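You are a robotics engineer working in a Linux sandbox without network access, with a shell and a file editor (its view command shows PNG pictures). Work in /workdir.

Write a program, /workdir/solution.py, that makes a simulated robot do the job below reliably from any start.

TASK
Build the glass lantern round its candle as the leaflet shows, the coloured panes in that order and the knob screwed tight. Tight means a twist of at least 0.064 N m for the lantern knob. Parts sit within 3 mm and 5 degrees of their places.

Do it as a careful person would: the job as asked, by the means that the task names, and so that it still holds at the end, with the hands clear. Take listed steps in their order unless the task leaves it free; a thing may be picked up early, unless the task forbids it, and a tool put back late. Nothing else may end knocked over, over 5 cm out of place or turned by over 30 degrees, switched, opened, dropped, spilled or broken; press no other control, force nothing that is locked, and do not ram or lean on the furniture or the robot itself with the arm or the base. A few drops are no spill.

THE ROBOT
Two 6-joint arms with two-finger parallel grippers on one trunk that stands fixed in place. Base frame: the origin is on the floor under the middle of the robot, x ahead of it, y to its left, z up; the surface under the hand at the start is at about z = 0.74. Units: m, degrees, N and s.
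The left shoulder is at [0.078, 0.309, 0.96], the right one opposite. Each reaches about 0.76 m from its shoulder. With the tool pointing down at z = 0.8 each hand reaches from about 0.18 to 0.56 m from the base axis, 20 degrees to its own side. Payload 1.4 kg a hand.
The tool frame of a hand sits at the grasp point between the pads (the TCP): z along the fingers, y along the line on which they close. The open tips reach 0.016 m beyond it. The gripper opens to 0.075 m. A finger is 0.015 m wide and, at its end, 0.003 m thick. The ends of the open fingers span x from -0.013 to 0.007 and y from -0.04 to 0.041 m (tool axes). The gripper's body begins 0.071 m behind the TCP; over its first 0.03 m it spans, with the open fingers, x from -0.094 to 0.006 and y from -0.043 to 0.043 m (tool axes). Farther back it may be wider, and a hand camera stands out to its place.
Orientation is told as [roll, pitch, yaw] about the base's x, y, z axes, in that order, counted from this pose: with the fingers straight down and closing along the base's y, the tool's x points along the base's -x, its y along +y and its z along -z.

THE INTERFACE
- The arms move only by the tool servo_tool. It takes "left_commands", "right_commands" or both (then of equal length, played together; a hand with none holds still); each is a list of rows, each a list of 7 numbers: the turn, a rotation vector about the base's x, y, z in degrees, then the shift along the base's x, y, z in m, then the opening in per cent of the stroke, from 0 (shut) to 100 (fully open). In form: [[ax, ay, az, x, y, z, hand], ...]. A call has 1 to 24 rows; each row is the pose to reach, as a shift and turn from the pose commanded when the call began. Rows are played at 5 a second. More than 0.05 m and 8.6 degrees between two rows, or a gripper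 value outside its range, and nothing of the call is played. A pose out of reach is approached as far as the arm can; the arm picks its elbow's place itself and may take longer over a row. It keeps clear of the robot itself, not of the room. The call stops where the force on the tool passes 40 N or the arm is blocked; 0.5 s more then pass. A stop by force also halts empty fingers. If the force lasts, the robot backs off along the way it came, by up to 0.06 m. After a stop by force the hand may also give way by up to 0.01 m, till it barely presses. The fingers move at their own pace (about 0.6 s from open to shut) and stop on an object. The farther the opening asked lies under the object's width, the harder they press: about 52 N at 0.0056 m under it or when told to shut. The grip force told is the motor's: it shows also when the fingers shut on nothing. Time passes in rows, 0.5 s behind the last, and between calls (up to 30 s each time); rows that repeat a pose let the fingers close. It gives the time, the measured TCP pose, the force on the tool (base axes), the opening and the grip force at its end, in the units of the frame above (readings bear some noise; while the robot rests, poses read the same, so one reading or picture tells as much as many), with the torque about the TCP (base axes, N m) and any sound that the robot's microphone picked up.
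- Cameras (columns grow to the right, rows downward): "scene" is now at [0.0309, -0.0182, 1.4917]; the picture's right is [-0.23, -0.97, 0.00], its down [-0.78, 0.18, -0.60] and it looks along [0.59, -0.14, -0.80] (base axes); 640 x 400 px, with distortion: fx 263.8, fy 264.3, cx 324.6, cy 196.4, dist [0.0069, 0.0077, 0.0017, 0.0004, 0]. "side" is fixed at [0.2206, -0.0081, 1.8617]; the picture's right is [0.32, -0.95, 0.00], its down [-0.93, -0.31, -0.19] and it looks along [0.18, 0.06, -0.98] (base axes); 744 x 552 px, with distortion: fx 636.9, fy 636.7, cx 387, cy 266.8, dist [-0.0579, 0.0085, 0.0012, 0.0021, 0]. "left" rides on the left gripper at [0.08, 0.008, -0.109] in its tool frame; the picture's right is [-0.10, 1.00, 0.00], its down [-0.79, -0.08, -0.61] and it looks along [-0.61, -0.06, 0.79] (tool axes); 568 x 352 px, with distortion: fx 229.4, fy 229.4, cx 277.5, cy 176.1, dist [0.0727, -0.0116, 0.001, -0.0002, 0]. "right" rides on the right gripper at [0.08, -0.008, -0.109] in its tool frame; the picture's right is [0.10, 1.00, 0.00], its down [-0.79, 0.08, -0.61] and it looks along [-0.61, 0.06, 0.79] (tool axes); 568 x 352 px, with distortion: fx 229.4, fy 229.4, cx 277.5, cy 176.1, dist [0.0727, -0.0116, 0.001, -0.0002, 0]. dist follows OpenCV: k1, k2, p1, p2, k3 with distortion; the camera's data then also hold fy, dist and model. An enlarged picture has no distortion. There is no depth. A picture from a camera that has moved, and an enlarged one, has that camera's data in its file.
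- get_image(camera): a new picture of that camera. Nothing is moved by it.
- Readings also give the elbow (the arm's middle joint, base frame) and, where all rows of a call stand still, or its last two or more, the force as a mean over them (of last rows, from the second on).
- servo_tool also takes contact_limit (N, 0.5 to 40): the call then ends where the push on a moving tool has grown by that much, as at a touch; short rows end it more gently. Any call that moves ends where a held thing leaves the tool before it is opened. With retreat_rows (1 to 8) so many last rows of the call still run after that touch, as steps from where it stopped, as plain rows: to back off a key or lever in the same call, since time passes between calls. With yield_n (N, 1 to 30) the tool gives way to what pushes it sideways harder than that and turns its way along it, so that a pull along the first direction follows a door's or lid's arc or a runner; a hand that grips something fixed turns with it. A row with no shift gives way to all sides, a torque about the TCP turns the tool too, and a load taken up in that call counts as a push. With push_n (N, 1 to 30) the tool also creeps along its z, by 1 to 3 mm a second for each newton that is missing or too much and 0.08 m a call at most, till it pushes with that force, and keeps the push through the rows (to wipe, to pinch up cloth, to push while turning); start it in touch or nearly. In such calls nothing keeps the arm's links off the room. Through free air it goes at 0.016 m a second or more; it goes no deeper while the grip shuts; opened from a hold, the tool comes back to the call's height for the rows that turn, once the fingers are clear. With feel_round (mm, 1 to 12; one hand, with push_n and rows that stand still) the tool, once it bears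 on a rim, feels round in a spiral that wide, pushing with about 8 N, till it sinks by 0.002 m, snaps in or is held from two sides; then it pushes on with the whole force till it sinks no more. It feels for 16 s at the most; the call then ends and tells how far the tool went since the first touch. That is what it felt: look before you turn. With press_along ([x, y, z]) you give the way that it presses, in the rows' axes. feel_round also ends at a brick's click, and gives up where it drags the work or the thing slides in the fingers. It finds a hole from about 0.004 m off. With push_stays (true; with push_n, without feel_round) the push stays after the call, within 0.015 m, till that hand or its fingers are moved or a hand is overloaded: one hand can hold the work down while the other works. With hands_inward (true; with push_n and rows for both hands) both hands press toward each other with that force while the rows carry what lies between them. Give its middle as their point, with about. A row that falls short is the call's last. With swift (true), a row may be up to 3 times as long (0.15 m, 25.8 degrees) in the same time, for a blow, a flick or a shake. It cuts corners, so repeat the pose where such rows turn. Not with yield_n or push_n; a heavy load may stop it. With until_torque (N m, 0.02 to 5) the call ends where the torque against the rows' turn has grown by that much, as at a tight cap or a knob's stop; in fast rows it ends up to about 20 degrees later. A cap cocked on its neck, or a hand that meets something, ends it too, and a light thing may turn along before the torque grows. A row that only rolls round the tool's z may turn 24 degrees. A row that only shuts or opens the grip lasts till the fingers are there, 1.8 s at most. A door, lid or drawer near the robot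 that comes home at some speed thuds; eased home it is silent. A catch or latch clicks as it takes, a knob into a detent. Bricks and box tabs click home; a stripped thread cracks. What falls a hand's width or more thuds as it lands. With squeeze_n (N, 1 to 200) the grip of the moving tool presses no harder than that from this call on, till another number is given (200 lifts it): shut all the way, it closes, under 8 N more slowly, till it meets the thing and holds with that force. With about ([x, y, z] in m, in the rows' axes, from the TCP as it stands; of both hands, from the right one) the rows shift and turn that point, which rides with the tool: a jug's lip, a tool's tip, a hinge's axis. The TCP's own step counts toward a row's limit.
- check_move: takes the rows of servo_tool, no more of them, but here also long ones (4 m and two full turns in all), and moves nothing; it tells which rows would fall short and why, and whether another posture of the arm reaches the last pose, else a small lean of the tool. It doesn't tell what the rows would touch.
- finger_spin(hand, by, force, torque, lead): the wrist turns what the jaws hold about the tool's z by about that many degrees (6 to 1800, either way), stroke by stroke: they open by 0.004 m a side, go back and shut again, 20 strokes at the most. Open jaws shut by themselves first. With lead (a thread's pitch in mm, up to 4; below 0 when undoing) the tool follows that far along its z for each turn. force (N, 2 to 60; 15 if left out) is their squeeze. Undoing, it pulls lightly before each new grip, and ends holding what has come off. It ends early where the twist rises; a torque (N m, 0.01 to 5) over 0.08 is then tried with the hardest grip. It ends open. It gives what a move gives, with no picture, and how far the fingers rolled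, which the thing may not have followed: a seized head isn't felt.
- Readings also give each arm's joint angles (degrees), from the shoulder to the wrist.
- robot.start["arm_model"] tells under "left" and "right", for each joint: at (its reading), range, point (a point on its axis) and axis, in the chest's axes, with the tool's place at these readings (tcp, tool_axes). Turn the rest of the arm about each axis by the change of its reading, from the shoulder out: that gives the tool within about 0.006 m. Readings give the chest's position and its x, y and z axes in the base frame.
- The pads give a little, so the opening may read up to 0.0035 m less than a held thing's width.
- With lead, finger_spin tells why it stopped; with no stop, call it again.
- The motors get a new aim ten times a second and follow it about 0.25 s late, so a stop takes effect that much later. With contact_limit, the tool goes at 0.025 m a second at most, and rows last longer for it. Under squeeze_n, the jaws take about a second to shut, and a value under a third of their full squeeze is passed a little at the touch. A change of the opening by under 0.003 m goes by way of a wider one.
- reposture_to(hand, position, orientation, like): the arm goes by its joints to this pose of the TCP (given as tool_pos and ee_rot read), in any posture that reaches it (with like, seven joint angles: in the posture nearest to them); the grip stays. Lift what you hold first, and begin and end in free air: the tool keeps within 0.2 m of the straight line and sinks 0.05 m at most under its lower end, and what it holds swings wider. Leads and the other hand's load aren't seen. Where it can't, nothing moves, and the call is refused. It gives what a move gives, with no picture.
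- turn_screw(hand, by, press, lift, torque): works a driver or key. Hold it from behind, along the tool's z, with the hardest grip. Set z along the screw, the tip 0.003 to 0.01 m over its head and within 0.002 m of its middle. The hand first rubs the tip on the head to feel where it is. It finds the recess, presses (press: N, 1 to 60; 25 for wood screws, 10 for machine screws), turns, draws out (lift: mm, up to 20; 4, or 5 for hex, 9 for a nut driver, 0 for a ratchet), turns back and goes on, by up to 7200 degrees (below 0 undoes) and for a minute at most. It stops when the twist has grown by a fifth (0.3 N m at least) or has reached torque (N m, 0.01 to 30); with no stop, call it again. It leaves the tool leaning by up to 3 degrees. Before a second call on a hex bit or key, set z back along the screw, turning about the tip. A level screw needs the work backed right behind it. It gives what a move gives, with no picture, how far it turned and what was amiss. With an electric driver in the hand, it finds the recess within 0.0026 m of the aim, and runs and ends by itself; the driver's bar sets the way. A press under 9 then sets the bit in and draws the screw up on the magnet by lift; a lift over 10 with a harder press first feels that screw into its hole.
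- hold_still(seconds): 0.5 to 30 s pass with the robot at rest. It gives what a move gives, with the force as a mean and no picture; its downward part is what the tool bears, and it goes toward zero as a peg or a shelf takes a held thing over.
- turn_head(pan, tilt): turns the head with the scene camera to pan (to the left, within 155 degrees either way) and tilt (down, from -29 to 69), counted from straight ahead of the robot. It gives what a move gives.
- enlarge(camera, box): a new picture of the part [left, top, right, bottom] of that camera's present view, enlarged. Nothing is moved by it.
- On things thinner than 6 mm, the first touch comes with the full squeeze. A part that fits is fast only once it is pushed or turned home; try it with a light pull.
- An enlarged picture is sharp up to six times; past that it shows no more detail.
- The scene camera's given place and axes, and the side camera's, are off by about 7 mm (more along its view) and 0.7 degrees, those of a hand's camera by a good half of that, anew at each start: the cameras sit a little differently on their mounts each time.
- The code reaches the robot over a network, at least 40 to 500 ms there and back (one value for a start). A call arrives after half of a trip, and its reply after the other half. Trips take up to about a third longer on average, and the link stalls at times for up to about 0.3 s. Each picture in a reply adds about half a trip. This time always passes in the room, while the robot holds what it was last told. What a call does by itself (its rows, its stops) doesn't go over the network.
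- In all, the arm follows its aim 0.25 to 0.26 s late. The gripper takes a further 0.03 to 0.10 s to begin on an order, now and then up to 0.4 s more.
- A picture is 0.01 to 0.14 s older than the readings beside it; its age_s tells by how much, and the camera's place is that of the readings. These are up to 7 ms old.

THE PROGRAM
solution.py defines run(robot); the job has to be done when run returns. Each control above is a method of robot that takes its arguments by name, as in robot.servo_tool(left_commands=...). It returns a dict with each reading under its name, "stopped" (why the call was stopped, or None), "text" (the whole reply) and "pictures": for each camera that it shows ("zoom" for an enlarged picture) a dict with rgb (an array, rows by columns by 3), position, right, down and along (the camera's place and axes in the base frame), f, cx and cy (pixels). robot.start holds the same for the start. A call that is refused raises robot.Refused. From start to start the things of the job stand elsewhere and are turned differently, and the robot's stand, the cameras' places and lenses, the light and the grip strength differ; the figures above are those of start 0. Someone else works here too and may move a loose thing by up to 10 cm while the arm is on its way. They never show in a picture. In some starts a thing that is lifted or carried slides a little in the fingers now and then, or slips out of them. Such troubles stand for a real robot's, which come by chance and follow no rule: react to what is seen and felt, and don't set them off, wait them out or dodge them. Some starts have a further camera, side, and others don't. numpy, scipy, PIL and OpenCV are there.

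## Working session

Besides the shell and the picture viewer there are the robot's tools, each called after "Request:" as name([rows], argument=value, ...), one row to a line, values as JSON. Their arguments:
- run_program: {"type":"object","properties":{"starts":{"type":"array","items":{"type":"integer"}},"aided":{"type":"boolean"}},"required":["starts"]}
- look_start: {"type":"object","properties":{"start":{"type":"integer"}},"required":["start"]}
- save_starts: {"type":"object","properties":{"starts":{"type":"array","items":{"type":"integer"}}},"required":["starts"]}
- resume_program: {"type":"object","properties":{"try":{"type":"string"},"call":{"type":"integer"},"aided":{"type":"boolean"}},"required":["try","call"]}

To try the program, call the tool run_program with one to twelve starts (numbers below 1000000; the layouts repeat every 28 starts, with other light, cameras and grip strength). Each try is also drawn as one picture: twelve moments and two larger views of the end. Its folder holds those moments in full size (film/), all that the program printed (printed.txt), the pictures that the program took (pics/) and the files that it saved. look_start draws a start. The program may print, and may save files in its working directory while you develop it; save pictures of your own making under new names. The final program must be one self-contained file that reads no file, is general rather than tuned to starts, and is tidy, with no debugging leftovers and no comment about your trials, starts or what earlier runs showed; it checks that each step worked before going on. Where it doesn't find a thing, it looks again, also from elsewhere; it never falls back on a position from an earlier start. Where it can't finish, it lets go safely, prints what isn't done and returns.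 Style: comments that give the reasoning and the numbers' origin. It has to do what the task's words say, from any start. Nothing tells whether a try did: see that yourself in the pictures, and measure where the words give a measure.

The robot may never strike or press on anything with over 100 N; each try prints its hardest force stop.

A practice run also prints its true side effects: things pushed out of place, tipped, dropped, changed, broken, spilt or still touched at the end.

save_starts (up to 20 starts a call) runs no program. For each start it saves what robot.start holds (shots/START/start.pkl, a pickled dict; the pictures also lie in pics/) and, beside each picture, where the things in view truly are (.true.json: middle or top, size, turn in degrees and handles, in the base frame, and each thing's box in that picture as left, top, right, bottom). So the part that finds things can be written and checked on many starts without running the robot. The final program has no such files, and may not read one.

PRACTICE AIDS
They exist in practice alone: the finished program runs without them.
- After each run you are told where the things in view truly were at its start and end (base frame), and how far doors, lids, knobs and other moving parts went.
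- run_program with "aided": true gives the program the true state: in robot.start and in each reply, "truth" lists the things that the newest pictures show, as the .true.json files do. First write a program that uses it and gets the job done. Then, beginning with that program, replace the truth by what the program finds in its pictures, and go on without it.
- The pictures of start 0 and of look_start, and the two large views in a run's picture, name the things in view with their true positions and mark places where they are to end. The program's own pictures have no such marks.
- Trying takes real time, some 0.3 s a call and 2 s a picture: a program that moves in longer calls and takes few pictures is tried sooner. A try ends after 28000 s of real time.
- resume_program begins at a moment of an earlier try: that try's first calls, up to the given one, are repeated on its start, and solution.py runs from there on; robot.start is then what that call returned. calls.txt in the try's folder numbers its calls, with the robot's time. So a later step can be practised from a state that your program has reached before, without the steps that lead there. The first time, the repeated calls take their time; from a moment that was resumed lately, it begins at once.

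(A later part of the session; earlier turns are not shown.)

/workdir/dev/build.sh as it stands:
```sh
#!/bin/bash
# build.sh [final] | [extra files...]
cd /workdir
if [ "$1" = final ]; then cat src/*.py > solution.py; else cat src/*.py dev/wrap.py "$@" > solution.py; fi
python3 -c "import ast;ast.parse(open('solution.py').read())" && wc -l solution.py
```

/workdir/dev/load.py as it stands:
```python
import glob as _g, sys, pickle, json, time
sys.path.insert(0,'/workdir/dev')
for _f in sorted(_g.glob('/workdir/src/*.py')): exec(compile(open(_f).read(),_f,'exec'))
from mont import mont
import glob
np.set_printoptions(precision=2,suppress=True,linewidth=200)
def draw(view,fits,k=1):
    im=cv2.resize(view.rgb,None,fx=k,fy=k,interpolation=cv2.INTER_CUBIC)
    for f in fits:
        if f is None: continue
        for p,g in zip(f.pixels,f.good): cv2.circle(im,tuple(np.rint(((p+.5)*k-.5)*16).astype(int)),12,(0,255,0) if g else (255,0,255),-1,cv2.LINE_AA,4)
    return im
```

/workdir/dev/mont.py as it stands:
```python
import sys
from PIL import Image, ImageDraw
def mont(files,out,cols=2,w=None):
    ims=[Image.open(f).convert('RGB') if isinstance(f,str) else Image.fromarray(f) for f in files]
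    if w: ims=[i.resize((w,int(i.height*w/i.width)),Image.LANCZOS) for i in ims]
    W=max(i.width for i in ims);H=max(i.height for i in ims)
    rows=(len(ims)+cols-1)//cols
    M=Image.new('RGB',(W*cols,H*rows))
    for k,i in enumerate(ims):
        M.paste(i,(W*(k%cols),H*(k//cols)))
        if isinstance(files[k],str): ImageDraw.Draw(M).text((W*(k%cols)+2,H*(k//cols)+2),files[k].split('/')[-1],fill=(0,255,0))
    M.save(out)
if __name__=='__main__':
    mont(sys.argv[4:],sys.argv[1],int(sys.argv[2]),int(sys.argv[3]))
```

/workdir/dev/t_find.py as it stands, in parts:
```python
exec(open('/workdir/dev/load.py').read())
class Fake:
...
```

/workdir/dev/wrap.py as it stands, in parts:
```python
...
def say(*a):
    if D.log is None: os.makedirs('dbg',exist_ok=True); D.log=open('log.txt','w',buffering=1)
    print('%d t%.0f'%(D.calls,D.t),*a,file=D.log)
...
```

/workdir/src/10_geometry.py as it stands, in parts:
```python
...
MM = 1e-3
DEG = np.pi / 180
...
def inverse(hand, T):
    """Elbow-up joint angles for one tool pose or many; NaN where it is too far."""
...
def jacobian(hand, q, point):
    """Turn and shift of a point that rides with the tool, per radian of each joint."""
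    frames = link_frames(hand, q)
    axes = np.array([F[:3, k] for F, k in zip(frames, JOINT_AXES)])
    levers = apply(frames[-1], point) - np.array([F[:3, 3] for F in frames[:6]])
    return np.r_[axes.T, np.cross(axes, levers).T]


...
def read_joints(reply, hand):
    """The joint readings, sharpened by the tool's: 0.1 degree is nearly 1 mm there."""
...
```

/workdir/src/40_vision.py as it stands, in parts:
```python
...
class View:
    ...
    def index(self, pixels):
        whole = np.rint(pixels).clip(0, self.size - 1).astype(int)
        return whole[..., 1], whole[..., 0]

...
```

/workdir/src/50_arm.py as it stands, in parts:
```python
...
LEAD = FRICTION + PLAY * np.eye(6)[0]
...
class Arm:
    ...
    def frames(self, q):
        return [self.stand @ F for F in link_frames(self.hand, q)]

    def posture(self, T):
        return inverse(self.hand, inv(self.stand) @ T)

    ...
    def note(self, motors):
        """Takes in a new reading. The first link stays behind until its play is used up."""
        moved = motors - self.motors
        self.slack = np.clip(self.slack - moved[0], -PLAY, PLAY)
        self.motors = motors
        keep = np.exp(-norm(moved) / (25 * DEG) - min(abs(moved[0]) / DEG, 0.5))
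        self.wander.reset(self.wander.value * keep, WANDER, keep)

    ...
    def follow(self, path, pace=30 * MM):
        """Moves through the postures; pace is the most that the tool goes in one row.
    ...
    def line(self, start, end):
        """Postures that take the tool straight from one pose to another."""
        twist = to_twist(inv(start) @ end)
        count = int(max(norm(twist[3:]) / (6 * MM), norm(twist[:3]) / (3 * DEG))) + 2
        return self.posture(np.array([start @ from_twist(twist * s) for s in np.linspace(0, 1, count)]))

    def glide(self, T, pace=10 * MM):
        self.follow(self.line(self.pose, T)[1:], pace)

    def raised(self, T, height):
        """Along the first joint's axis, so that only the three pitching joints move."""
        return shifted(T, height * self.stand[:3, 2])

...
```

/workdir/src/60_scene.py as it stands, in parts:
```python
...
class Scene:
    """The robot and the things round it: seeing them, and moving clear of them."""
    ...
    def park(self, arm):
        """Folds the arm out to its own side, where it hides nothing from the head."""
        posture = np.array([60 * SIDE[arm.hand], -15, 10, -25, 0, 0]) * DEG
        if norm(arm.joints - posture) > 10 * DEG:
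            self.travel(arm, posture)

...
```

```bash
cd /workdir && ls runs/014_start17/film; awk '/place post 1/,/place post 2/' runs/014_start17/log.txt | cut -c1-170; grep -h "plan" runs/014_start1?/log.txt | head -12; grep -B1 -h "place \(post\|blue\)" runs/014_start1?/log.txt | grep off;  python3 dev/mont.py view/a.png 2 640 runs/014_start17/dbg/022[24].jpg $(ls runs/014_start17/film/* | tail -2)
```

```text
00_0s.png
01_28s.png
02_61s.png
03_80s.png
04_104s.png
05_132s.png
06_166s.png
07_211s.png
08_268s.png
09_321s.png
10_403s.png
11_478s.png
93 t199 CHECKPOINT place post 1
93 t199   plan 1.00 right tilt 15 pad [  0.   0. 112.] q [ 58.  49. -29. -32.  10.  35.] [ 26.  52. -35. -30.  -7. -28.]
93 t199 > take right post 1
94 t205   move r [314 101 906] err [-1.5 -0.7 -3.2] dq [ 0.11  0.15  0.44 -0.16 -0.04 -0.15] w37.5
95 t205   look right post_1:0.97/293[0.4 -0.3 -0.3 | 1.0 2.0 0.2]
96 t208   move r [313 113 868] err [-1.3 -0.5 -3.2] dq [ 0.13  0.11  0.51 -0.34 -0.04  0.1 ] w37.5
97 t208   look right post_1:0.95/309[-0.0 -0.0 0.1 | 0.1 0.4 0.1]
98 t212   move r [314 112 863] err [-0.4 -1.3 -2.9] dq [ 0.01  0.04  0.57 -0.35 -0.12 -0.06] w37.5
99 t215   move r [314 113 866] err [ 0.1  0.4 -0.3] dq [ 0.    0.02  0.04 -0.17 -0.02 -0.21] w37.5
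100 t215   look right post_1:0.96/314[-0.0 0.1 0.0 | -0.1 0.1 -0.3]
102 t220   move r [314 114 901] err [0.  0.5 0.2] dq [ 0.02  0.16 -0.34  0.18  0.04  0.03] w19.3
103 t220   look right post_1:0.99/244[-0.0 0.3 0.1 | 0.9 -1.2 -0.2]
103 t220 CHECKPOINT enter right post 1
104 t226   move r [502 -78 895] err [-1.1 -0.3 -3.1] dq [ 0.1   0.25  0.23 -0.   -0.19  0.01] w19.3
105 t226   look right base:1.00/118[0.0 0.0 0.1 | -0.3 -0.0 -0.4] post_1:0.98/190[-0.0 0.2 -0.0 | 0.2 -0.1 -0.3]
106 t226   look scene base:1.00/193[0.0 -0.0 -0.0 | 0.0 -0.1 -0.0] post_1:None
106 t226   off [-0.5 0.5 0.0 | -1.6 -1.2 26.9] sd [0.12 0.23 0.38 0.27 0.16 0.43]
107 t230   move r [502 -78 885] err [-1.  -0.9 -0.7] dq [-0.    0.08 -0.02  0.32 -0.14 -0.15] w19.3
108 t234   move r [504 -77 883] err [ 0.9  0.6 -3.1] dq [-0.    0.39 -0.   -0.37  0.06  0.05] w19.3
109 t237   move r [503 -77 882] err [ 0.  -0.3 -3.9] dq [-0.    0.01  0.86 -0.84 -0.07  0.07] w19.3
110 t240   move r [503 -78 887] err [-0.4 -0.3  0.5] dq [-0.    0.06 -0.24  0.33 -0.03  0.06] w19.3
111 t240   look right base:1.00/123[-0.0 -0.0 -0.0 | -0.1 -0.4 0.1] post_1:0.98/190[-0.0 -0.0 -0.0 | 0.1 -0.0 -0.0]
112 t240   look scene base:1.00/198[0.0 -0.0 0.0 | -0.0 -0.0 -0.0] post_1:None
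112 t240   off [-0.3 0.2 0.1 | -1.0 -0.9 18.1] sd [0.09 0.18 0.3  0.22 0.14 0.36]
113 t245   move r [502 -77 883] err [-0.7 -0.2 -2.7] dq [-0.    0.13  0.36 -0.21  0.03 -0.1 ] w19.3
114 t248   move r [503 -78 882] err [-0.5 -0.5 -3.9] dq [-0.    0.04  0.82 -0.69 -0.02  0.19] w19.3
115 t252   move r [503 -77 889] err [0.2 0.  2.5] dq [-0.    0.06 -0.68  0.61 -0.05 -0.14] w19.3
116 t255   move r [503 -77 887] err [-0.4 -0.3  1. ] dq [-0.    0.04 -0.33  0.43 -0.05 -0.02] w19.3
117 t255   look right base:1.00/121[0.0 0.0 0.0 | -0.2 0.2 -0.3] post_1:0.97/190[0.0 0.0 -0.0 | 0.0 0.0 -0.0]
118 t255   look scene base:1.00/198[0.0 -0.0 0.0 | -0.0 -0.0 -0.0] post_1:None
118 t255   off [-0.3 0.0 -0.3 | -0.3 -0.7 19.2] sd [0.09 0.16 0.26 0.2  0.13 0.32]
119 t259   move r [504 -77 886] err [1.  0.5 0.5] dq [-0.    0.04 -0.16 -0.11 -0.   -0.07] w19.3
120 t262   move r [502 -78 887] err [-0.7 -0.4  1.1] dq [-0.   -0.09 -0.09  0.32 -0.02 -0.02] w19.3
121 t265   move r [504 -77 882] err [ 0.6 -0.3 -4.4] dq [-0.    0.48  0.11 -0.34 -0.19 -0.13] w19.3
122 t268   move r [503 -77 888] err [ 0.1 -0.2  1.7] dq [-0.   -0.05 -0.3   0.32 -0.08 -0.01] w19.3
123 t268   look right base:1.00/119[-0.0 -0.0 -0.0 | 0.1 -0.1 0.1] post_1:0.98/190[0.0 -0.0 -0.0 | 0.0 0.0 0.0]
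124 t268   look scene base:1.00/198[0.0 -0.0 0.0 | 0.0 -0.0 -0.0] post_1:None
124 t268   off [-0.2 -0.1 -0.2 | -0.2 -0.5 19.5] sd [0.08 0.14 0.23 0.19 0.12 0.3 ]
124 t268   at [-0.2 -0.1 -0.2 | -0.2 -0.5 19.5]
125 t272   move r [503 -77 874] err [ 0.2  0.  -1.7] dq [-0.    0.19  0.03 -0.14 -0.03 -0.04] w19.3
125 t272   at [-0.3 -0.0 -0.2 | 0.1 -0.6 6.3]
125 t272 > lower right post 1
126 t275   move r [504 -77 867] err [0.1 0.1 2. ] dq [-0.    0.04 -0.54  0.53 -0.01 -0.03] w19.3
126 t275 > let_go right
128 t279   move r [492 -77 909] err [-0.  -0.3 -1.3] dq [-0.04 -0.08  0.44 -0.38  0.06  0.17] w38.3
129 t279   look right base:1.00/129[-0.0 -0.0 0.1 | 0.0 -0.3 0.1] post_1:0.96/226[0.1 0.6 -0.3 | -0.3 -0.0 0.2]
130 t279   look scene base:1.00/204[0.0 -0.0 -0.1 | 0.1 0.1 -0.0] post_1:0.86/59[0.1 -0.2 -0.2 | 0.4 0.1 -0.1]
130 t279   off [-0.1 0.5 -0.6 | 0.6 -0.4 -1.0] sd [0.07 0.32 0.36 0.72 0.13 0.47]
130 t279 CHECKPOINT place post 2
32 t58   plan 0.82 left tilt 20 pad [ 0. -0. 28.] q [-18.  12.  54. -74. -19. -65.] [-25.  49. -10. -54.  12.  37.]
60 t122   plan 0.86 left tilt 15 pad [ 0.  0. 52.] q [-61.  57. -29. -43.  -1.   1.] [-24.  50. -19. -44.  -6. -22.]
92 t176   plan 0.93 left tilt 35 pad [  0.   0. 112.] q [-34.   3.  43. -76.  16.  26.] [-29.  53. -32. -47.  22.  37.]
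116 t214   plan 1.00 left tilt 15 pad [  0.   0. 112.] q [-20.  12.  28. -53.   4.  16.] [-15.  53. -36. -29.   7.  28.]
139 t248   plan 1.00 left tilt 15 pad [  0.   0. 112.] q [-10.   9.  31. -54.   1.   7.] [-33.  47. -27. -31. -11. -43.]
215 t374   plan 1.00 left tilt 15 pad [  0.   0. 112.] q [ -0.   9.  31. -54.  -1.  -3.] [-23.  29.   3. -43.   8.  35.]
    _, arm, grip, part.seat = self.plan(part)
  File "solution.py", line 1433, in plan_
    r=_plan(s,part,*a,**k); say('  plan %.2f'%r[0],r[1].hand,'tilt %.0f'%(np.arccos(-r[2][2,2])/DEG),'pad',apply(r[2],PAD)/MM,'q',(r[1].posture(part.pose@r[2])/DEG).round(),(r[1].posture(s.base.pose@r[3]@r[2])/DEG).round()); return r
  File "solution.py", line 1237, in plan
29 t67   plan 0.94 right tilt 0 pad [ 0.  0. 28.] q [ 44.  39.  12. -50.   0.   6.] [ 39.  63. -36. -26.   0.  64.]
63 t139   plan 0.86 right tilt 15 pad [ 0.  0. 52.] q [ 18.  41.   3. -58.  -2.  -7.] [ 35.  50. -17. -46.  -1.  -7.]
92 t176   off [0.1 0.2 0.1 | 1.2 0.0 1.6] sd [0.35 0.38 2.55 0.34 0.27 0.21]
116 t214   off [-0.3 0.1 0.2 | -0.5 -1.4 2.7] sd [0.46 0.09 0.37 0.12 0.38 0.51]
139 t248   off [0.8 0.0 0.3 | 0.2 0.2 -0.8] sd [0.36 0.07 0.33 0.13 0.76 0.52]
215 t374   off [0.2 0.2 0.2 | -0.4 0.0 0.5] sd [0.1  0.08 0.32 0.16 0.16 0.25]
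243 t416   off [0.8 -0.1 -0.8 | -0.3 0.0 -0.8] sd [0.36 0.08 0.35 0.16 0.8  0.43]
93 t199   off [0.0 0.0 -1.2 | 0.4 0.7 1.8] sd [0.37 0.47 2.55 0.43 0.27 0.26]
130 t279   off [-0.1 0.5 -0.6 | 0.6 -0.4 -1.0] sd [0.07 0.32 0.36 0.72 0.13 0.47]
160 t346   off [0.0 -0.3 -0.2 | 0.1 0.2 0.5] sd [0.09 0.37 0.34 0.27 0.13 0.36]
196 t414   off [-0.1 -0.2 0.2 | 0.8 0.0 0.1] sd [0.08 0.39 0.33 0.67 0.12 0.32]
218 t457   off [0.1 1.9 0.3 | -0.4 0.6 -0.1] sd [0.12 0.53 0.52 1.14 0.23 0.22]
```

View /workdir/view/a.png

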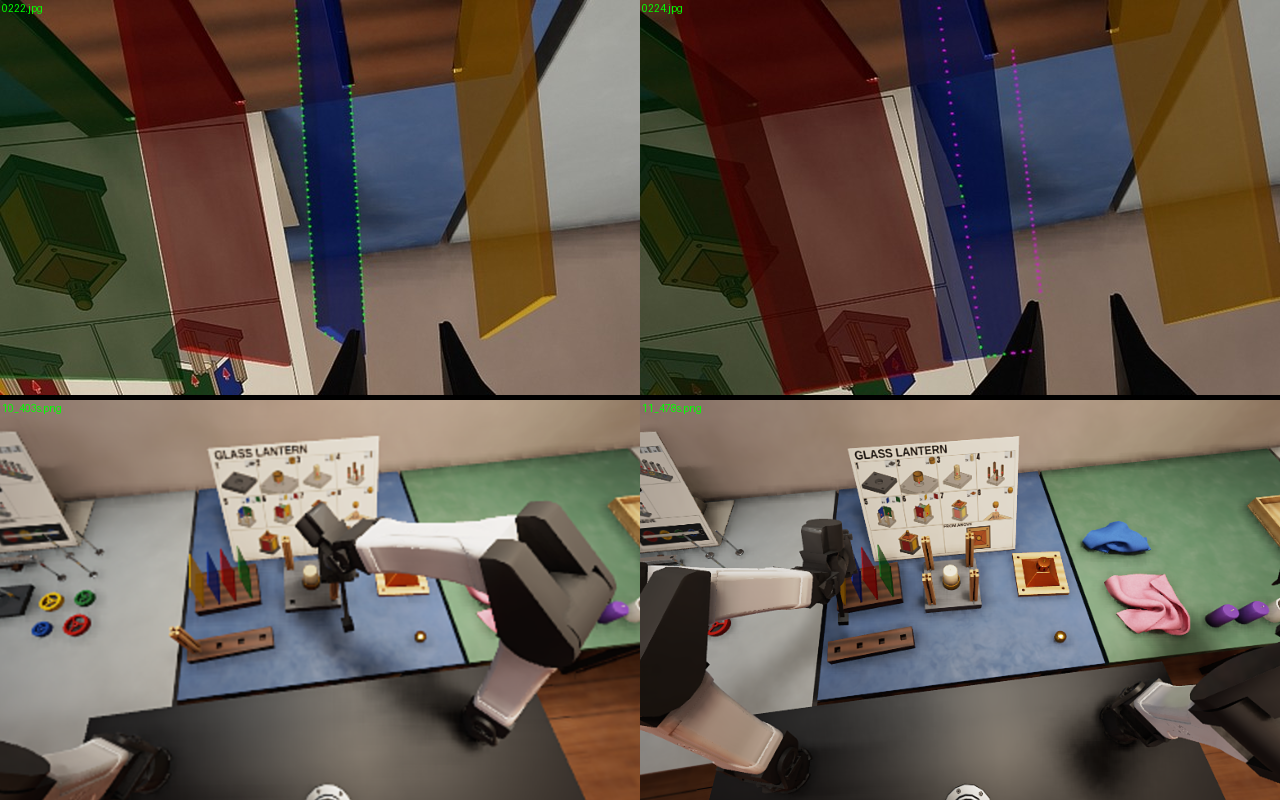

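```bash
cd /workdir && ls runs/014_start17 | head; sed -n '107,110p' runs/014_start17/calls.txt | cut -c1-300; awk '/enter left post 3/,/place post 4/' runs/014_start13/log.txt | grep -v look | cut -c1-120 | head -70
```

```text
calls.txt
dbg
film
film.png
log.txt
pics
printed.txt
solution.py
107 230.4 s servo_tool
108 233.7 s servo_tool
109 237.1 s servo_tool
110 240.4 s servo_tool
153 t273 CHECKPOINT enter left post 3
154 t277   move l [451  48 896] err [ 1.3 -2.  -2.2] dq [-0.13  0.39 -0.19 -0.41  0.04  0.01] w19.6
156 t277   off [-0.6 -0.2 -0.2 | 1.3 -3.6 29.4] sd [0.1  0.11 0.33 0.13 0.12 0.21]
157 t280   move l [448  50 882] err [-1.6 -0.3 -3.9] dq [-0.18  0.17  0.56 -0.35  0.1  -0.04] w19.6
158 t283   move l [450  49 887] err [-0.5 -1.   1.6] dq [-0.12  0.13 -0.61  0.56 -0.02  0.01] w19.6
159 t286   move l [450  49 885] err [-0.5 -0.6 -0.6] dq [-0.14  0.31 -0.41  0.37  0.11 -0.01] w19.6
161 t286   off [-0.1 0.3 -0.1 | -0.3 -1.1 18.2] sd [0.08 0.09 0.26 0.12 0.1  0.19]
162 t289   move l [449  49 882] err [-0.8 -0.5 -3.7] dq [-0.12  0.22  0.44 -0.41  0.03 -0.13] w19.6
163 t292   move l [449  50 884] err [-1.1 -0.  -1.3] dq [-0.06  0.2  -0.07  0.22 -0.05 -0.02] w19.6
164 t295   move l [451  49 887] err [ 0.3 -1.1  1.2] dq [-0.09  0.19 -0.61  0.35 -0.    0.05] w19.6
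165 t298   move l [450  49 885] err [-0.8 -0.4 -0.3] dq [-0.09  0.02  0.01  0.08  0.01 -0.01] w19.6
167 t298   off [-0.2 0.3 0.0 | -0.4 -1.3 18.4] sd [0.07 0.08 0.22 0.11 0.1  0.18]
168 t301   move l [450  50 885] err [-0.2  0.3 -0.5] dq [-0.    0.05  0.02  0.06  0.02 -0.19] w19.6
170 t301   off [-0.1 0.1 0.1 | 0.6 -0.7 18.0] sd [0.07 0.07 0.19 0.11 0.09 0.17]
170 t301   at [-0.1 0.1 0.1 | 0.6 -0.7 18.0]
171 t304   move l [451  49 882] err [ 0.4 -0.4  6.6] dq [-0.   -0.38 -0.82  0.87 -0.02 -0.15] w19.3
171 t304   at [-0.3 -0.2 -0.1 | 1.6 -1.7 14.6]
172 t306   move l [452  48 893] err [ 0.5 -0.2  0.4] dq [-0.    0.08 -0.23  0.08  0.04 -0.  ] w19.3
174 t306   off [-0.4 -0.1 0.1 | 2.6 -3.2 25.5] sd [0.1  0.1  0.32 0.13 0.11 0.2 ]
175 t309   move l [451  49 886] err [ 0.7 -0.3  0.2] dq [-0.    0.24 -0.47  0.25  0.03 -0.08] w19.3
177 t309   off [-0.3 0.0 -0.1 | 1.3 -1.8 18.9] sd [0.08 0.09 0.25 0.12 0.1  0.18]
178 t312   move l [449  50 882] err [-0.7  0.6 -3.6] dq [-0.    0.07  0.69 -0.5  -0.01 -0.17] w19.3
179 t315   move l [450  50 886] err [-0.1  0.1 -0.1] dq [-0.    0.01  0.01  0.01  0.02  0.09] w19.3
181 t315   off [-0.2 0.1 -0.0 | 0.5 -1.4 18.6] sd [0.07 0.08 0.22 0.11 0.09 0.17]
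182 t318   move l [450  50 887] err [-0.4  0.3  1. ] dq [-0.   -0.13 -0.01  0.15  0.04  0.05] w19.3
184 t318   off [-0.3 0.1 -0.2 | 0.3 -1.0 19.9] sd [0.07 0.07 0.19 0.1  0.09 0.16]
185 t322   move l [451  49 888] err [ 0.7 -0.4  2.4] dq [-0.   -0.12 -0.31  0.18 -0.   -0.12] w19.3
186 t324   move l [450  49 887] err [ 0.  -0.3  0.9] dq [-0.   -0.13  0.04 -0.06 -0.04  0.11] w19.3
186 t324   at [-0.3 0.1 -0.4 | -0.1 -0.7 18.9]
187 t327   move l [450  49 882] err [ 0.  -0.   6.5] dq [-0.   -0.2  -1.11  1.23  0.04  0.01] w19.3
187 t327   at [-0.3 0.0 -0.4 | 0.4 -0.8 14.5]
188 t329   move l [451  49 896] err [ 0.6 -0.5  3.5] dq [-0.    0.1  -0.97  0.75 -0.    0.04] w19.3
190 t329   off [-0.5 -0.0 -0.2 | 1.6 -2.8 28.6] sd [0.1  0.1  0.32 0.12 0.11 0.19]
191 t332   move l [449  50 884] err [-0.7 -0.1 -1.7] dq [-0.08 -0.14  0.61 -0.45  0.03 -0.17] w19.3
192 t335   move l [451  49 891] err [ 0.9 -0.7  5.2] dq [-0.   -0.19 -0.83  0.64 -0.02 -0.03] w19.3
193 t337   move l [451  49 889] err [ 1.2 -0.7  3.8] dq [-0.    0.06 -0.94  0.61  0.03  0.02] w19.3
194 t340   move l [450  50 885] err [ 0.  -0.  -1.1] dq [-0.   -0.02  0.28 -0.29 -0.01 -0.01] w19.3
196 t340   off [-0.3 0.1 0.2 | 0.9 -1.6 17.7] sd [0.08 0.08 0.25 0.11 0.1  0.18]
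197 t343   move l [449  50 884] err [-1.2  0.8 -2. ] dq [ 0.   -0.12  0.64 -0.29 -0.02  0.  ] w19.3
198 t346   move l [451  49 891] err [ 1.1 -0.9  4.8] dq [ 0.   -0.06 -0.96  0.68 -0.03 -0.05] w19.3
199 t348   move l [451  49 887] err [ 0.7 -0.4  0.9] dq [ 0.    0.06 -0.3   0.12  0.01 -0.05] w19.3
201 t348   off [-0.4 -0.0 -0.3 | 1.5 -2.3 19.7] sd [0.07 0.08 0.21 0.11 0.09 0.17]
202 t351   move l [450  51 883] err [-0.3  0.7 -3. ] dq [ 0.    0.15  0.42 -0.31  0.1  -0.13] w19.3
203 t354   move l [451  49 888] err [ 0.8 -0.5  1.8] dq [ 0.    0.17 -0.7   0.45  0.   -0.04] w19.3
204 t357   move l [451  50 885] err [ 0.7 -0.3 -0.7] dq [ 0.    0.19 -0.16 -0.05  0.02 -0.04] w19.3
206 t357   off [-0.3 -0.0 0.5 | 1.3 -1.8 18.0] sd [0.07 0.07 0.19 0.12 0.09 0.18]
207 t360   move l [451  49 888] err [ 1.1 -0.7  2.4] dq [ 0.01  0.04 -0.6   0.31 -0.02 -0.12] w19.3
208 t363   move l [449  50 883] err [-1.   0.7 -3.1] dq [ 0.   -0.1   0.89 -0.62 -0.    0.02] w19.3
209 t366   move l [450  50 886] err [-0.5  0.3  0.2] dq [ 0.   -0.1   0.13  0.04  0.    0.02] w19.3
209 t366   at [-0.0 0.1 0.0 | -0.4 0.6 18.2]
210 t368   move l [450  51 877] err [-0.4  0.4  1.4] dq [ 0.   -0.21  0.04  0.14  0.03  0.01] w19.3
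210 t368   at [-0.0 0.1 0.0 | -0.5 1.1 9.4]
210 t368 > lower left post 3
211 t371   move l [449  51 870] err [-0.3  0.2  4.9] dq [ 0.   -0.35 -0.51  0.78  0.01 -0.02] w19.3
211 t371 > let_go left
213 t374   move l [447  63 907] err [ 0.5  0.6 -2.1] dq [ 0.07  0.27  0.01 -0.08  0.07 -0.05] w38.4
215 t374   off [0.2 0.2 0.2 | -0.4 0.0 0.5] sd [0.1  0.08 0.32 0.16 0.16 0.25]
215 t374 CHECKPOINT place post 4
```

```bash
cd /workdir && cat > exp/f2.py <<'E'
def main(robot):
    S=Scene(robot); S.park(S.arms['right']); a=S.arms['left']
    q=np.array([-23,44,-27,-31,-11,-43])*DEG; T=a.frames(q)[-1]
    a.follow([a.posture(a.raised(T,.03))-np.array([0,20,0,0,0,0])*DEG,q])
    def rec(tag):
        e=(a.joints-q)/DEG; p=(a.pose-T)[:3,3]/MM
        r=robot.hold_still(seconds=.5); a.note(read_joints(r,'left'))
        say('R',tag,e,p,'creep',(a.pose-T)[:3,3]/MM-p,r['left_ft_force'])
    for i in range(8): a.follow(a.line(a.raised(T,9*MM),T),3*MM); rec('A')
    for i in range(8): a.glide(a.raised(T,9*MM),3*MM); a.glide(T,3*MM); rec('D')
    for i in range(8): a.glide(a.raised(T,15*MM),6*MM); a.glide(T,1.5*MM); rec('E')
    a.lead=LEAD*0
    for i in range(8): a.follow(a.line(a.raised(T,25*MM),T),4*MM); rec('B')
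    for i in range(8): a.follow(a.line(a.raised(T,25*MM),T),10*MM); rec('F')
E
dev/build.sh exp/f2.py
```

```text
1458 solution.py
```

Request:
run_program(starts=[13], aided=true)

```text
start 13: the program ran to its end; ended at 213 s after 99 calls; force stops 0; side effects: none; picture: runs/015_start13/film.png
truly, at the start (base frame, m): lantern base middle [0.503, 0.103, 0.753], turned -77.0 degrees; grooved post middle [0.37, 0.299, 0.824], turned -94.0 degrees; grooved post middle [0.367, 0.245, 0.824], turned -94.0 degrees; grooved post middle [0.363, 0.192, 0.824], turned -94.0 degrees; grooved post middle [0.359, 0.138, 0.824], turned -94.0 degrees; red glass pane middle [0.576, 0.288, 0.809], turned 9.0 degrees; yellow glass pane middle [0.563, 0.366, 0.809], turned 9.0 degrees; green glass pane middle [0.583, 0.246, 0.809], turned 9.0 degrees; blue glass pane middle [0.57, 0.325, 0.809], turned 9.0 degrees; brass candle cup middle [0.29, 0.205, 0.756], turned 2.0 degrees; cream pillar candle middle [0.304, -0.147, 0.778], turned -98.0 degrees; lantern roof middle [0.478, -0.085, 0.776], turned -2.0 degrees; lantern knob middle [0.359, -0.007, 0.754], turned -46.0 degrees; post holder middle [0.365, 0.219, 0.752], turned -94.0 degrees; pane holder middle [0.573, 0.306, 0.754], turned -81.0 degrees; pink face cloth middle [0.38, -0.388, 0.757], its own corners [[0.374, -0.298, 0.743], [0.342, -0.413, 0.743], [0.45, -0.417, 0.753], [0.472, -0.301, 0.743]], 42% lying open
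truly, at the end (base frame, m): lantern base middle [0.503, 0.103, 0.753], turned -77.0 degrees; grooved post middle [0.37, 0.299, 0.824], turned -94.0 degrees; grooved post middle [0.367, 0.245, 0.824], turned -94.0 degrees; grooved post middle [0.363, 0.192, 0.824], turned -94.0 degrees; grooved post middle [0.359, 0.138, 0.824], turned -94.0 degrees; red glass pane middle [0.576, 0.288, 0.809], turned 9.0 degrees; yellow glass pane middle [0.563, 0.366, 0.809], turned 9.0 degrees; green glass pane middle [0.583, 0.246, 0.809], turned 9.0 degrees; blue glass pane middle [0.57, 0.325, 0.809], turned 9.0 degrees; brass candle cup middle [0.29, 0.205, 0.756], turned 2.0 degrees; cream pillar candle middle [0.304, -0.147, 0.778], turned -98.0 degrees; lantern roof middle [0.478, -0.085, 0.776], turned -2.0 degrees; lantern knob middle [0.359, -0.007, 0.754], turned -46.0 degrees; post holder middle [0.365, 0.219, 0.752], turned -94.0 degrees; pane holder middle [0.573, 0.306, 0.754], turned -81.0 degrees; leaflet middle [0.784, 0.137, 0.873], turned -90.0 degrees
```

```bash
cd /workdir && grep " R " runs/015*/log.txt | cut -d' ' -f4-
```

```text
A [ 0.09  0.37 -0.23  0.19 -0.05 -0.  ] [ 0.03  0.7  -1.99] creep [-0.13  0.06 -0.1 ] [0.3, 0.8, 0.1]
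A [ 0.03  0.24  0.55 -0.24  0.18  0.01] [-1.28  1.42 -4.46] creep [-0.13 -0.04 -0.1 ] [1.2, 0.0, 0.7]
A [ 0.03  0.17  0.57 -0.31 -0.03 -0.11] [-1.21  0.8  -3.97] creep [ 0.02 -0.01 -0.12] [0.0, -0.8, 0.3]
A [ 0.03 -0.06  0.33 -0.14  0.17  0.12] [-0.55  1.   -1.09] creep [-0.07  0.03 -0.09] [0.1, -0.4, 1.3]
A [ 0.03  0.14  0.53 -0.26 -0.13 -0.2 ] [-1.25  0.54 -3.57] creep [-0.1   0.05 -0.09] [-0.3, 0.0, -0.3]
A [ 0.03  0.01  1.12 -0.56  0.23  0.19] [-2.26  1.87 -5.25] creep [0. 0. 0.] [-1.0, 0.6, -0.2]
A [ 0.03  0.1   0.37 -0.1  -0.04 -0.12] [-1.11  0.72 -2.58] creep [-0.03  0.02 -0.09] [0.0, 0.3, 1.0]
A [0.03 0.2  0.26 0.01 0.14 0.19] [-1.2   1.16 -2.89] creep [0. 0. 0.] [-1.6, -0.1, 0.8]
D [ 0.06 -0.25  0.46 -0.12  0.12  0.03] [-0.86  1.24 -0.19] creep [ 0.15  0.16 -0.  ] [1.0, 0.5, 0.2]
D [-0.08  0.08  0.55 -0.23  0.32  0.03] [-1.39  0.84 -3.17] creep [-0.09 -0.   -0.09] [0.4, 0.1, 0.9]
D [ 0.01  0.57 -0.37  0.23  0.21  0.11] [ 0.22  0.66 -2.88] creep [-0.01  0.12 -0.11] [-0.2, -0.8, 1.1]
D [ 0.01  0.01 -0.39  0.54 -0.09  0.12] [-0.63  0.04  1.6 ] creep [0. 0. 0.] [1.0, -0.3, 0.1]
D [0.01 0.03 0.14 0.07 0.05 0.23] [-0.97  0.57 -0.99] creep [ 0.07 -0.03 -0.  ] [-0.5, -0.5, 0.5]
D [ 0.01  0.23  0.2  -0.07  0.13  0.1 ] [-0.67  0.78 -2.78] creep [-0.07  0.03 -0.09] [-0.2, -0.1, 0.1]
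D [ 0.01 -0.19  0.5  -0.15  0.27  0.28] [-1.12  1.3  -0.89] creep [ 0.04 -0.14  0.3 ] [0.0, 0.7, 0.1]
D [ 0.01 -0.18  0.31 -0.22  0.24 -0.01] [0.12 0.84 0.07] creep [-0.09  0.04  0.02] [0.1, -0.2, -0.3]
E [ 0.01 -0.05 -0.57  0.56  0.11 -0.03] [0.39 0.32 2.89] creep [-0.07  0.03  0.  ] [1.5, -1.1, -0.1]
E [ 0.01  0.42  0.14  0.16  0.16 -0.21] [-1.29  1.32 -4.16] creep [0. 0. 0.] [-0.5, 0.4, 0.1]
E [ 0.01  0.14  0.23 -0.06  0.22 -0.19] [-0.43  1.11 -2.18] creep [ 0.02  0.1  -0.11] [-0.7, 0.3, 0.5]
E [ 0.01  0.34  0.14  0.15  0.   -0.19] [-1.35  0.83 -3.46] creep [-0.    0.   -0.09] [0.2, -0.3, 0.7]
E [ 0.01  0.41 -0.02  0.11 -0.16 -0.2 ] [-0.8   0.08 -3.28] creep [-0.    0.   -0.09] [-0.2, -0.1, -0.5]
E [ 0.01  0.36  0.06 -0.02 -0.06 -0.1 ] [-0.52  0.21 -3.18] creep [-0.01  0.12 -0.11] [0.4, -0.2, 0.0]
E [ 0.01  0.03  0.55 -0.32 -0.01 -0.22] [-0.91  0.6  -2.79] creep [-0.06 -0.07 -0.11] [0.5, -0.5, 0.9]
E [ 0.01  0.04  0.41 -0.28  0.04 -0.29] [-0.36  0.57 -2.19] creep [-0.07  0.03 -0.09] [-0.6, 0.0, 0.7]
B [ 0.01  0.05 -0.47  0.55  0.03 -0.28] [0.   0.41 1.6 ] creep [-0.    0.   -0.09] [1.4, -0.1, 1.1]
B [ 0.01  0.04 -0.65  0.68  0.06 -0.23] [0.27 0.36 2.49] creep [-0.    0.   -0.09] [0.3, -0.1, 0.7]
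B [ 0.01  0.05 -0.56  0.63  0.07 -0.25] [0.08 0.46 2.01] creep [-0.06 -0.09 -0.01] [0.6, -0.6, 0.3]
B [ 0.01  0.06 -0.58  0.55  0.06 -0.24] [0.45 0.29 2.09] creep [-0.07  0.03  0.  ] [0.5, 0.9, 0.0]
B [ 0.01  0.07 -0.67  0.65  0.08 -0.22] [0.45 0.32 2.39] creep [0. 0. 0.] [0.5, -1.1, 0.1]
B [ 0.01  0.06 -0.63  0.79  0.07 -0.23] [-0.26  0.62  2.21] creep [0. 0. 0.] [-0.6, -0.4, 0.0]
B [ 0.01  0.09 -0.76  0.63  0.06 -0.23] [0.84 0.11 2.7 ] creep [0. 0. 0.] [0.2, -0.1, 0.3]
B [ 0.01  0.08 -0.73  0.69  0.07 -0.24] [0.49 0.28 2.59] creep [ 0.08 -0.15 -0.09] [0.8, -0.3, 0.2]
F [ 0.01  0.05 -0.23  0.48  0.04 -0.24] [-0.72  0.72  0.52] creep [-0.07  0.03 -0.09] [0.9, 0.4, 1.0]
F [ 0.01  0.08 -0.79  0.73  0.06 -0.24] [0.6  0.22 2.89] creep [-0.    0.   -0.09] [0.4, -0.9, 0.3]
F [ 0.01  0.08 -0.7   0.71  0.04 -0.21] [0.23 0.27 2.4 ] creep [-0.17  0.06 -0.01] [1.2, -0.5, -0.4]
F [ 0.01  0.07 -0.37  0.43  0.03 -0.19] [-0.03  0.36  1.01] creep [ 0.02  0.1  -0.11] [0.3, -0.4, 0.6]
F [ 0.01  0.08 -0.45  0.47  0.04 -0.22] [0.16 0.33 1.3 ] creep [-0.12  0.03 -0.2 ] [0.2, 0.2, 0.7]
F [ 0.01  0.07 -0.76  0.68  0.08 -0.23] [0.67 0.24 2.78] creep [-0.07  0.03  0.  ] [-0.4, -0.3, -0.5]
F [ 0.01  0.08 -0.96  0.72  0.07 -0.23] [ 1.36 -0.09  3.69] creep [-0.1   0.05 -0.09] [0.3, -0.2, 0.9]
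F [ 0.01  0.08 -0.57  0.54  0.07 -0.2 ] [0.45 0.29 1.9 ] creep [0. 0. 0.] [0.1, 0.3, 0.3]
```

```bash
cd /workdir && for e in 3 4 6; do echo "== e$e"; cat exp/e$e.py | cut -c1-200 | head -32; done; ls runs/00[5-9]*/*.pkl runs/01[02]*/*.pkl
```

```text
== e3
def run(robot):
    b=Bot(robot); rng=np.random.default_rng(0)
    T={'left':tool([.45,.14,.98],-30,30),'right':tool([.40,-.2,.94],10,0,40)}
    for h in SIDE: b.joint(h,T[h])
    Q={h:ik(h,T[h]) for h in SIDE}
    def both(qs,tag):
        cmds={}
        for h in SIDE:
            C=b.cmd[h];Ts=[fk(h,q) for q in qs[h]]
            cmds[h+'_commands']=[[*map(float,rotvec(T[:3,:3]@C[:3,:3].T)/D),*map(float,T[:3,3]-C[:3,3]),100] for T in Ts];b.cmd[h]=Ts[-1]
        r=robot.servo_tool(**cmds);b.rec('move',r,tag=tag)
        if r['stopped']: print(r['stopped'])
    band=np.array([.35,-.8,.7,.45,.4,.4])*D
    for n,a0,a1 in ((20,3,1.0),(10,3,1.0),(20,2,.8),(6,2.5,1.3)):
        E={h:[] for h in SIDE}
        for k in range(6):
            d=rng.normal(size=6)*.4*D
            both({h:[Q[h]+d+band*a*(-1)**i for i,a in enumerate(np.linspace(a0,a1,n))]+[Q[h]+d] for h in SIDE},('dither',n,a0,a1))
            for h in SIDE: E[h].append(np.r_[(ik(h,readT(b.r,h))-Q[h]-d)/D,(readT(b.r,h)-b.cmd[h])[:3,3]*1e3])
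        for h in SIDE: print(n,a0,a1,h,np.mean(E[h],0).round(2),np.std(E[h],0).round(2))
    cur={h:ik(h,b.cmd[h]) for h in SIDE}
    for a in (1,1.2,1.4,1.6,1.8,2.0,2.4,3,-1,-1.2,-1.4,-1.6,-1.8,-2.0,-2.4,-3,1.6,1.6,1.6,-1.6,-1.6,-1.6):
        q0={h:ik(h,readT(b.r,h)) for h in SIDE}
        both({h:[cur[h]+band*a,cur[h]] for h in SIDE},('pulse',a))
        dq={h:ik(h,readT(b.r,h))-q0[h] for h in SIDE}
        print(a,*[(dq[h]/D*np.sign(band)).round(2) for h in SIDE])
        for h in SIDE: cur[h]=cur[h]+dq[h]
    for k in range(4):
        r=robot.hold_still(seconds=.5);print(r['left_tool_pos'],r['left_ee_rot'],r['left_joint angles'],r['left_elbow'],r['chest position'],r['left_ft_force'],r['left_ft_torque'])
    b.save()
== e4
def run(robot):
    b=Bot(robot); rng=np.random.default_rng(0)
    T={'left':tool([.45,.14,.98],-30,30),'right':tool([.40,-.2,.94],10,0,40)}
    for h in SIDE: b.joint(h,T[h])
    Q={h:ik(h,T[h]) for h in SIDE}
    def both(qs,tag):
        cmds={}
        for h in SIDE:
            C=b.cmd[h];Ts=[fk(h,q) for q in qs[h]]
            cmds[h+'_commands']=[[*map(float,rotvec(T[:3,:3]@C[:3,:3].T)/D),*map(float,T[:3,3]-C[:3,3]),100] for T in Ts];b.cmd[h]=Ts[-1]
        r=robot.servo_tool(**cmds);b.rec('move',r,tag=tag)
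        if r['stopped']: print(r['stopped'])
    def show(tag): print(tag,*[' '.join('%5.2f'%x for x in np.r_[(ik(h,readT(b.r,h))-ik(h,b.cmd[h]))/D,(readT(b.r,h)-b.cmd[h])[:3,3]*1e3])+' |' for h in SIDE])
    for zs in ([12,12,8,4,0],[12,12,10,8,6,4,3,2,1,0]):
        for k in range(10):
            d=np.zeros(2) if k<4 else rng.normal(size=2)*.8
            both({h:[ik(h,pose(p=np.r_[d,z]*1e-3)@T[h]) for z in zs] for h in SIDE},('peck',d));show('%5.2f %5.2f'%tuple(d))
    for js in ([0,3],[2,4]):
        Q={h:ik(h,readT(b.r,h)) for h in SIDE};e=np.zeros(6);e[js]=D
        for k in range(14):
            both({h:[Q[h]+e*.1*k] for h in SIDE},('ramp',k));show('%s %.1f'%(js,.1*k))
    b.save()
== e6

def run(robot):
    b=Bot(robot)
    for h in SIDE: b.joint(h,np.array([60*SIDE[h],-15,10,-25,0,0])*D)
    p=b.img('scene')
    X=[[x,y,.74] for x in (.2,.75) for y in (-.5,.5)]
    uv=np.array([proj(p,x)[:2] for x in X]);lo=np.clip(uv.min(0),0,[640,400]);hi=np.clip(uv.max(0),0,[640,400])
    r=robot.enlarge(camera='scene',box=[int(v) for v in (*lo,*hi)]);b.rec('zoom',r,cam='scene');z=r['pictures']['zoom'];print(lo,hi,z['rgb'].shape,z['f'])
    for y in (-.2,.22): b.zoom('scene',p,[.44,y,.77],.5)
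    b.save()
runs/005_start0/log.pkl
runs/006_start0/log.pkl
runs/006_start17/log.pkl
runs/006_start4/log.pkl
runs/008_start17/log.pkl
runs/009_start17/log.pkl
runs/010_start0/log.pkl
runs/012_start17/log.pkl
runs/012_start30/log.pkl
```

```bash
cd /workdir && python3 - <<'E'
exec(open('dev/load.py').read())
L=pickle.load(open('runs/009_start17/log.pkl','rb'))
print(L[5].keys())
for e in L:
    if e['kind']=='move' and e.get('tag') and 'left_tool_pos' in e.get('r',e):
        r=e.get('r',e);h='left'
        q=read_joints(r,h);c=inverse(h,e['cmd'][h]);J=jacobian(h,q,(0,0,0));tau=J.T@np.r_[r[h+'_ft_torque'],r[h+'_ft_force']]
        if e['tag'][0]=='ramp' or L.index(e)<12: print(e['tag'][0],(q-c)/DEG,tau/np.array([80,80,80,10,10,10])/DEG,r[h+'_ft_force'])
E
```

```text
dict_keys(['stopped', 'text', 'time', 'left_tool_pos', 'left_ee_rot', 'left_ft_force', 'left_ft_torque', 'left_width', 'left_grip_force', 'left_joint angles', 'left_elbow', 'right_tool_pos', 'right_ee_rot', 'right_ft_force', 'right_ft_torque', 'right_width', 'right_grip_force', 'right_joint angles', 'right_elbow', "left joints allow a turn about the tool's z of", "right joints allow a turn about the tool's z of", 'chest position', 'chest axes', 'head pan, tilt', 'truth', 'kind', 'n', 'cmd', 'pictures', 'tag'])
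peck [-0.24 -0.24 -0.36  0.39  0.3   0.38] [ 0.16 -0.07 -0.02  0.24  0.42  0.11] [0.0, 0.5, 0.3]
peck [-0.24 -0.22 -0.57  0.57  0.34  0.39] [ 0.21 -0.33 -0.38 -1.29  0.51 -0.06] [0.8, 0.4, 1.2]
peck [-0.21 -0.23 -0.29  0.17  0.32  0.38] [-0.29 -0.04 -0.1  -0.36 -1.03  0.42] [0.0, -1.1, 0.3]
peck [-0.09 -0.19 -0.29  0.15  0.28  0.37] [-0.2  -0.14 -0.33 -1.65 -0.5   0.06] [0.9, -1.1, 0.7]
peck [-0.13 -0.23 -0.2   0.14  0.28  0.38] [ 0.01 -0.37 -0.2   0.23  0.15 -0.02] [-0.5, 0.2, 1.3]
peck [-0.19 -0.3  -0.16  0.32  0.33  0.42] [ 0.22  0.05  0.03  0.1   0.71 -0.07] [0.3, 0.6, -0.1]
peck [-0.12 -0.09 -0.05  0.24  0.31  0.37] [ 0.04  0.04  0.1   0.67  0.09 -0.05] [-0.3, 0.3, -0.1]
peck [-0.17 -0.35 -0.32  0.39  0.4   0.47] [-0.12 -0.09 -0.23 -1.11 -0.49  0.15] [0.7, -0.7, 0.5]
peck [ 0.09 -0.16 -0.26  0.31  0.21  0.2 ] [ 0.17  0.11  0.06  0.17  0.7  -0.09] [0.4, 0.4, -0.2]
peck [-0.06 -0.06 -0.36  0.49  0.3   0.33] [ 0.18 -0.17 -0.08  0.05  0.57 -0.16] [-0.1, 0.7, 0.5]
ramp [-0.07 -0.01  0.03 -0.01 -0.03 -0.02] [-0.09 -0.05  0.07  0.71 -0.24  0.24] [-0.7, -0.1, 0.1]
ramp [-0.    0.02  0.   -0.14 -0.04 -0.  ] [ 0.11 -0.41 -0.26 -0.04  0.32 -0.02] [-0.3, 0.5, 1.4]
ramp [-0.11 -0.02  0.02 -0.24 -0.04  0.  ] [-0.   -0.22 -0.44 -2.35 -0.1   0.1 ] [1.3, -0.6, 0.8]
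ramp [-0.08  0.02  0.03 -0.33 -0.04 -0.06] [-0.14 -0.05 -0.11 -0.58 -0.61  0.26] [0.2, -0.6, 0.2]
ramp [-0.03  0.01  0.02  0.08 -0.07 -0.1 ] [ 0.17 -0.19 -0.01  0.76  0.46  0.27] [-0.6, 0.7, 0.6]
ramp [-0.11  0.02  0.02 -0.03 -0.06 -0.06] [-0.24  0.2   0.4   2.03 -0.66  0.08] [-1.5, -0.2, -0.8]
ramp [-0.13  0.02  0.05 -0.13 -0.06 -0.05] [ 0.42 -0.17 -0.25 -1.11  1.31 -0.13] [1.0, 1.0, 0.6]
ramp [-0.2   0.01  0.06 -0.26  0.04  0.11] [-0.2  -0.22 -0.33 -1.29 -0.73  0.13] [0.5, -0.9, 0.9]
ramp [-0.02 -0.03  0.07 -0.32 -0.05 -0.01] [-0.18 -0.1  -0.06 -0.09 -0.5   0.05] [-0.3, -0.5, 0.3]
ramp [-0.12 -0.02  0.08 -0.43 -0.05 -0.01] [ 0.   -0.02 -0.18 -1.32 -0.05 -0.12] [0.9, -0.3, 0.1]
ramp [-0.09  0.02  0.03 -0.03 -0.09 -0.  ] [-0.06 -0.    0.1   0.61 -0.17  0.11] [-0.6, 0.0, -0.1]
ramp [-0.08  0.01  0.03 -0.12 -0.05 -0.01] [ 0.11  0.07  0.12  0.7   0.36 -0.13] [-0.2, 0.5, -0.2]
ramp [-0.13 -0.02  0.05 -0.23 -0.06 -0.03] [-0.13  0.01  0.11  0.72 -0.38  0.34] [-0.7, -0.3, -0.1]
ramp [-0.19  0.01  0.02 -0.32 -0.05  0.  ] [ 0.03  0.11  0.35  2.04  0.34 -0.11] [-1.3, 0.6, -0.5]
ramp [-0.04  0.   -0.04  0.02 -0.04 -0.04] [ 0.1   0.1   0.24  1.22  0.43 -0.3 ] [-0.7, 0.7, -0.5]
ramp [ 0.02 -0.03 -0.13  0.02 -0.12 -0.02] [-0.01 -0.03 -0.05 -0.09  0.07  0.01] [0.1, -0.1, 0.2]
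ramp [ 0.05 -0.06 -0.19 -0.01 -0.24 -0.03] [ 0.25 -0.29 -0.46 -2.05  0.87 -0.18] [1.4, 0.3, 1.1]
ramp [-0.1  -0.   -0.3   0.06 -0.03 -0.06] [-0.13  0.14  0.02 -0.39 -0.66  0.47] [0.3, -0.7, -0.4]
ramp [-0.04 -0.01 -0.03 -0.11 -0.15 -0.05] [-0.35 -0.01 -0.21 -1.49 -1.29  0.35] [0.6, -1.5, 0.1]
ramp [-0.12  0.01  0.3  -0.16 -0.04 -0.07] [ 0.02  0.15  0.28  1.37  0.04 -0.03] [-0.8, 0.4, -0.6]
ramp [-0.07 -0.07  0.21 -0.13 -0.14 -0.1 ] [ 0.01 -0.1   0.04  0.84 -0.15  0.23] [-0.6, 0.2, 0.4]
ramp [-0.07 -0.06  0.16 -0.19 -0.23 -0.05] [-0.02 -0.04 -0.12 -0.62 -0.09 -0.04] [0.4, -0.2, 0.2]
ramp [ 0.09 -0.08  0.18 -0.18 -0.12 -0.03] [ 0.25 -0.03 -0.03 -0.09  0.8  -0.04] [0.3, 0.7, 0.1]
ramp [ 0.   -0.08  0.09 -0.18 -0.16  0.01] [-0.03 -0.02 -0.21 -1.37 -0.04  0.03] [1.0, -0.5, 0.2]
ramp [ 0.02 -0.09  0.13 -0.22 -0.25 -0.01] [ 0.05 -0.16 -0.33 -1.76  0.22 -0.18] [1.1, -0.2, 0.6]
ramp [-0.08 -0.07  0.07 -0.2  -0.14 -0.01] [-0.16 -0.13 -0.26 -1.33 -0.54  0.05] [0.6, -0.8, 0.5]
ramp [-0.08 -0.07 -0.03 -0.2  -0.24 -0.01] [ 0.06 -0.26 -0.27 -0.71 -0.14  0.06] [0.4, 0.1, 1.0]
ramp [-0.17 -0.01 -0.03 -0.18 -0.13 -0.02] [0.06 0.01 0.16 1.22 0.14 0.18] [-0.7, 0.4, 0.0]
```

```bash
cd /workdir && cat > dev/crop.py <<'E'
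# crop.py out cols size file:x0,y0,x1,y1 ...
import sys,cv2
sys.path.insert(0,'/workdir/dev')
from mont import mont
ims=[]
for a in sys.argv[4:]:
    f,_,b=a.partition(':'); im=cv2.imread(f)[...,::-1]
    if b: x0,y0,x1,y1=map(int,b.split(',')); im=im[y0:y1,x0:x1]
    ims.append(im.copy())
mont(ims,sys.argv[1],int(sys.argv[2]),int(sys.argv[3]))
E
ls runs/014_start13/pics | sed -n '1,6p;60,63p'; python3 dev/mont.py view/a.png 2 760 runs/014_start13/dbg/0{183,184,214,215}.jpg
```

```text
000_left.json
000_left.png
000_right.json
000_right.png
000_scene.json
000_scene.png
067_zoom.png
073_zoom.json
073_zoom.png
074_zoom.json
```

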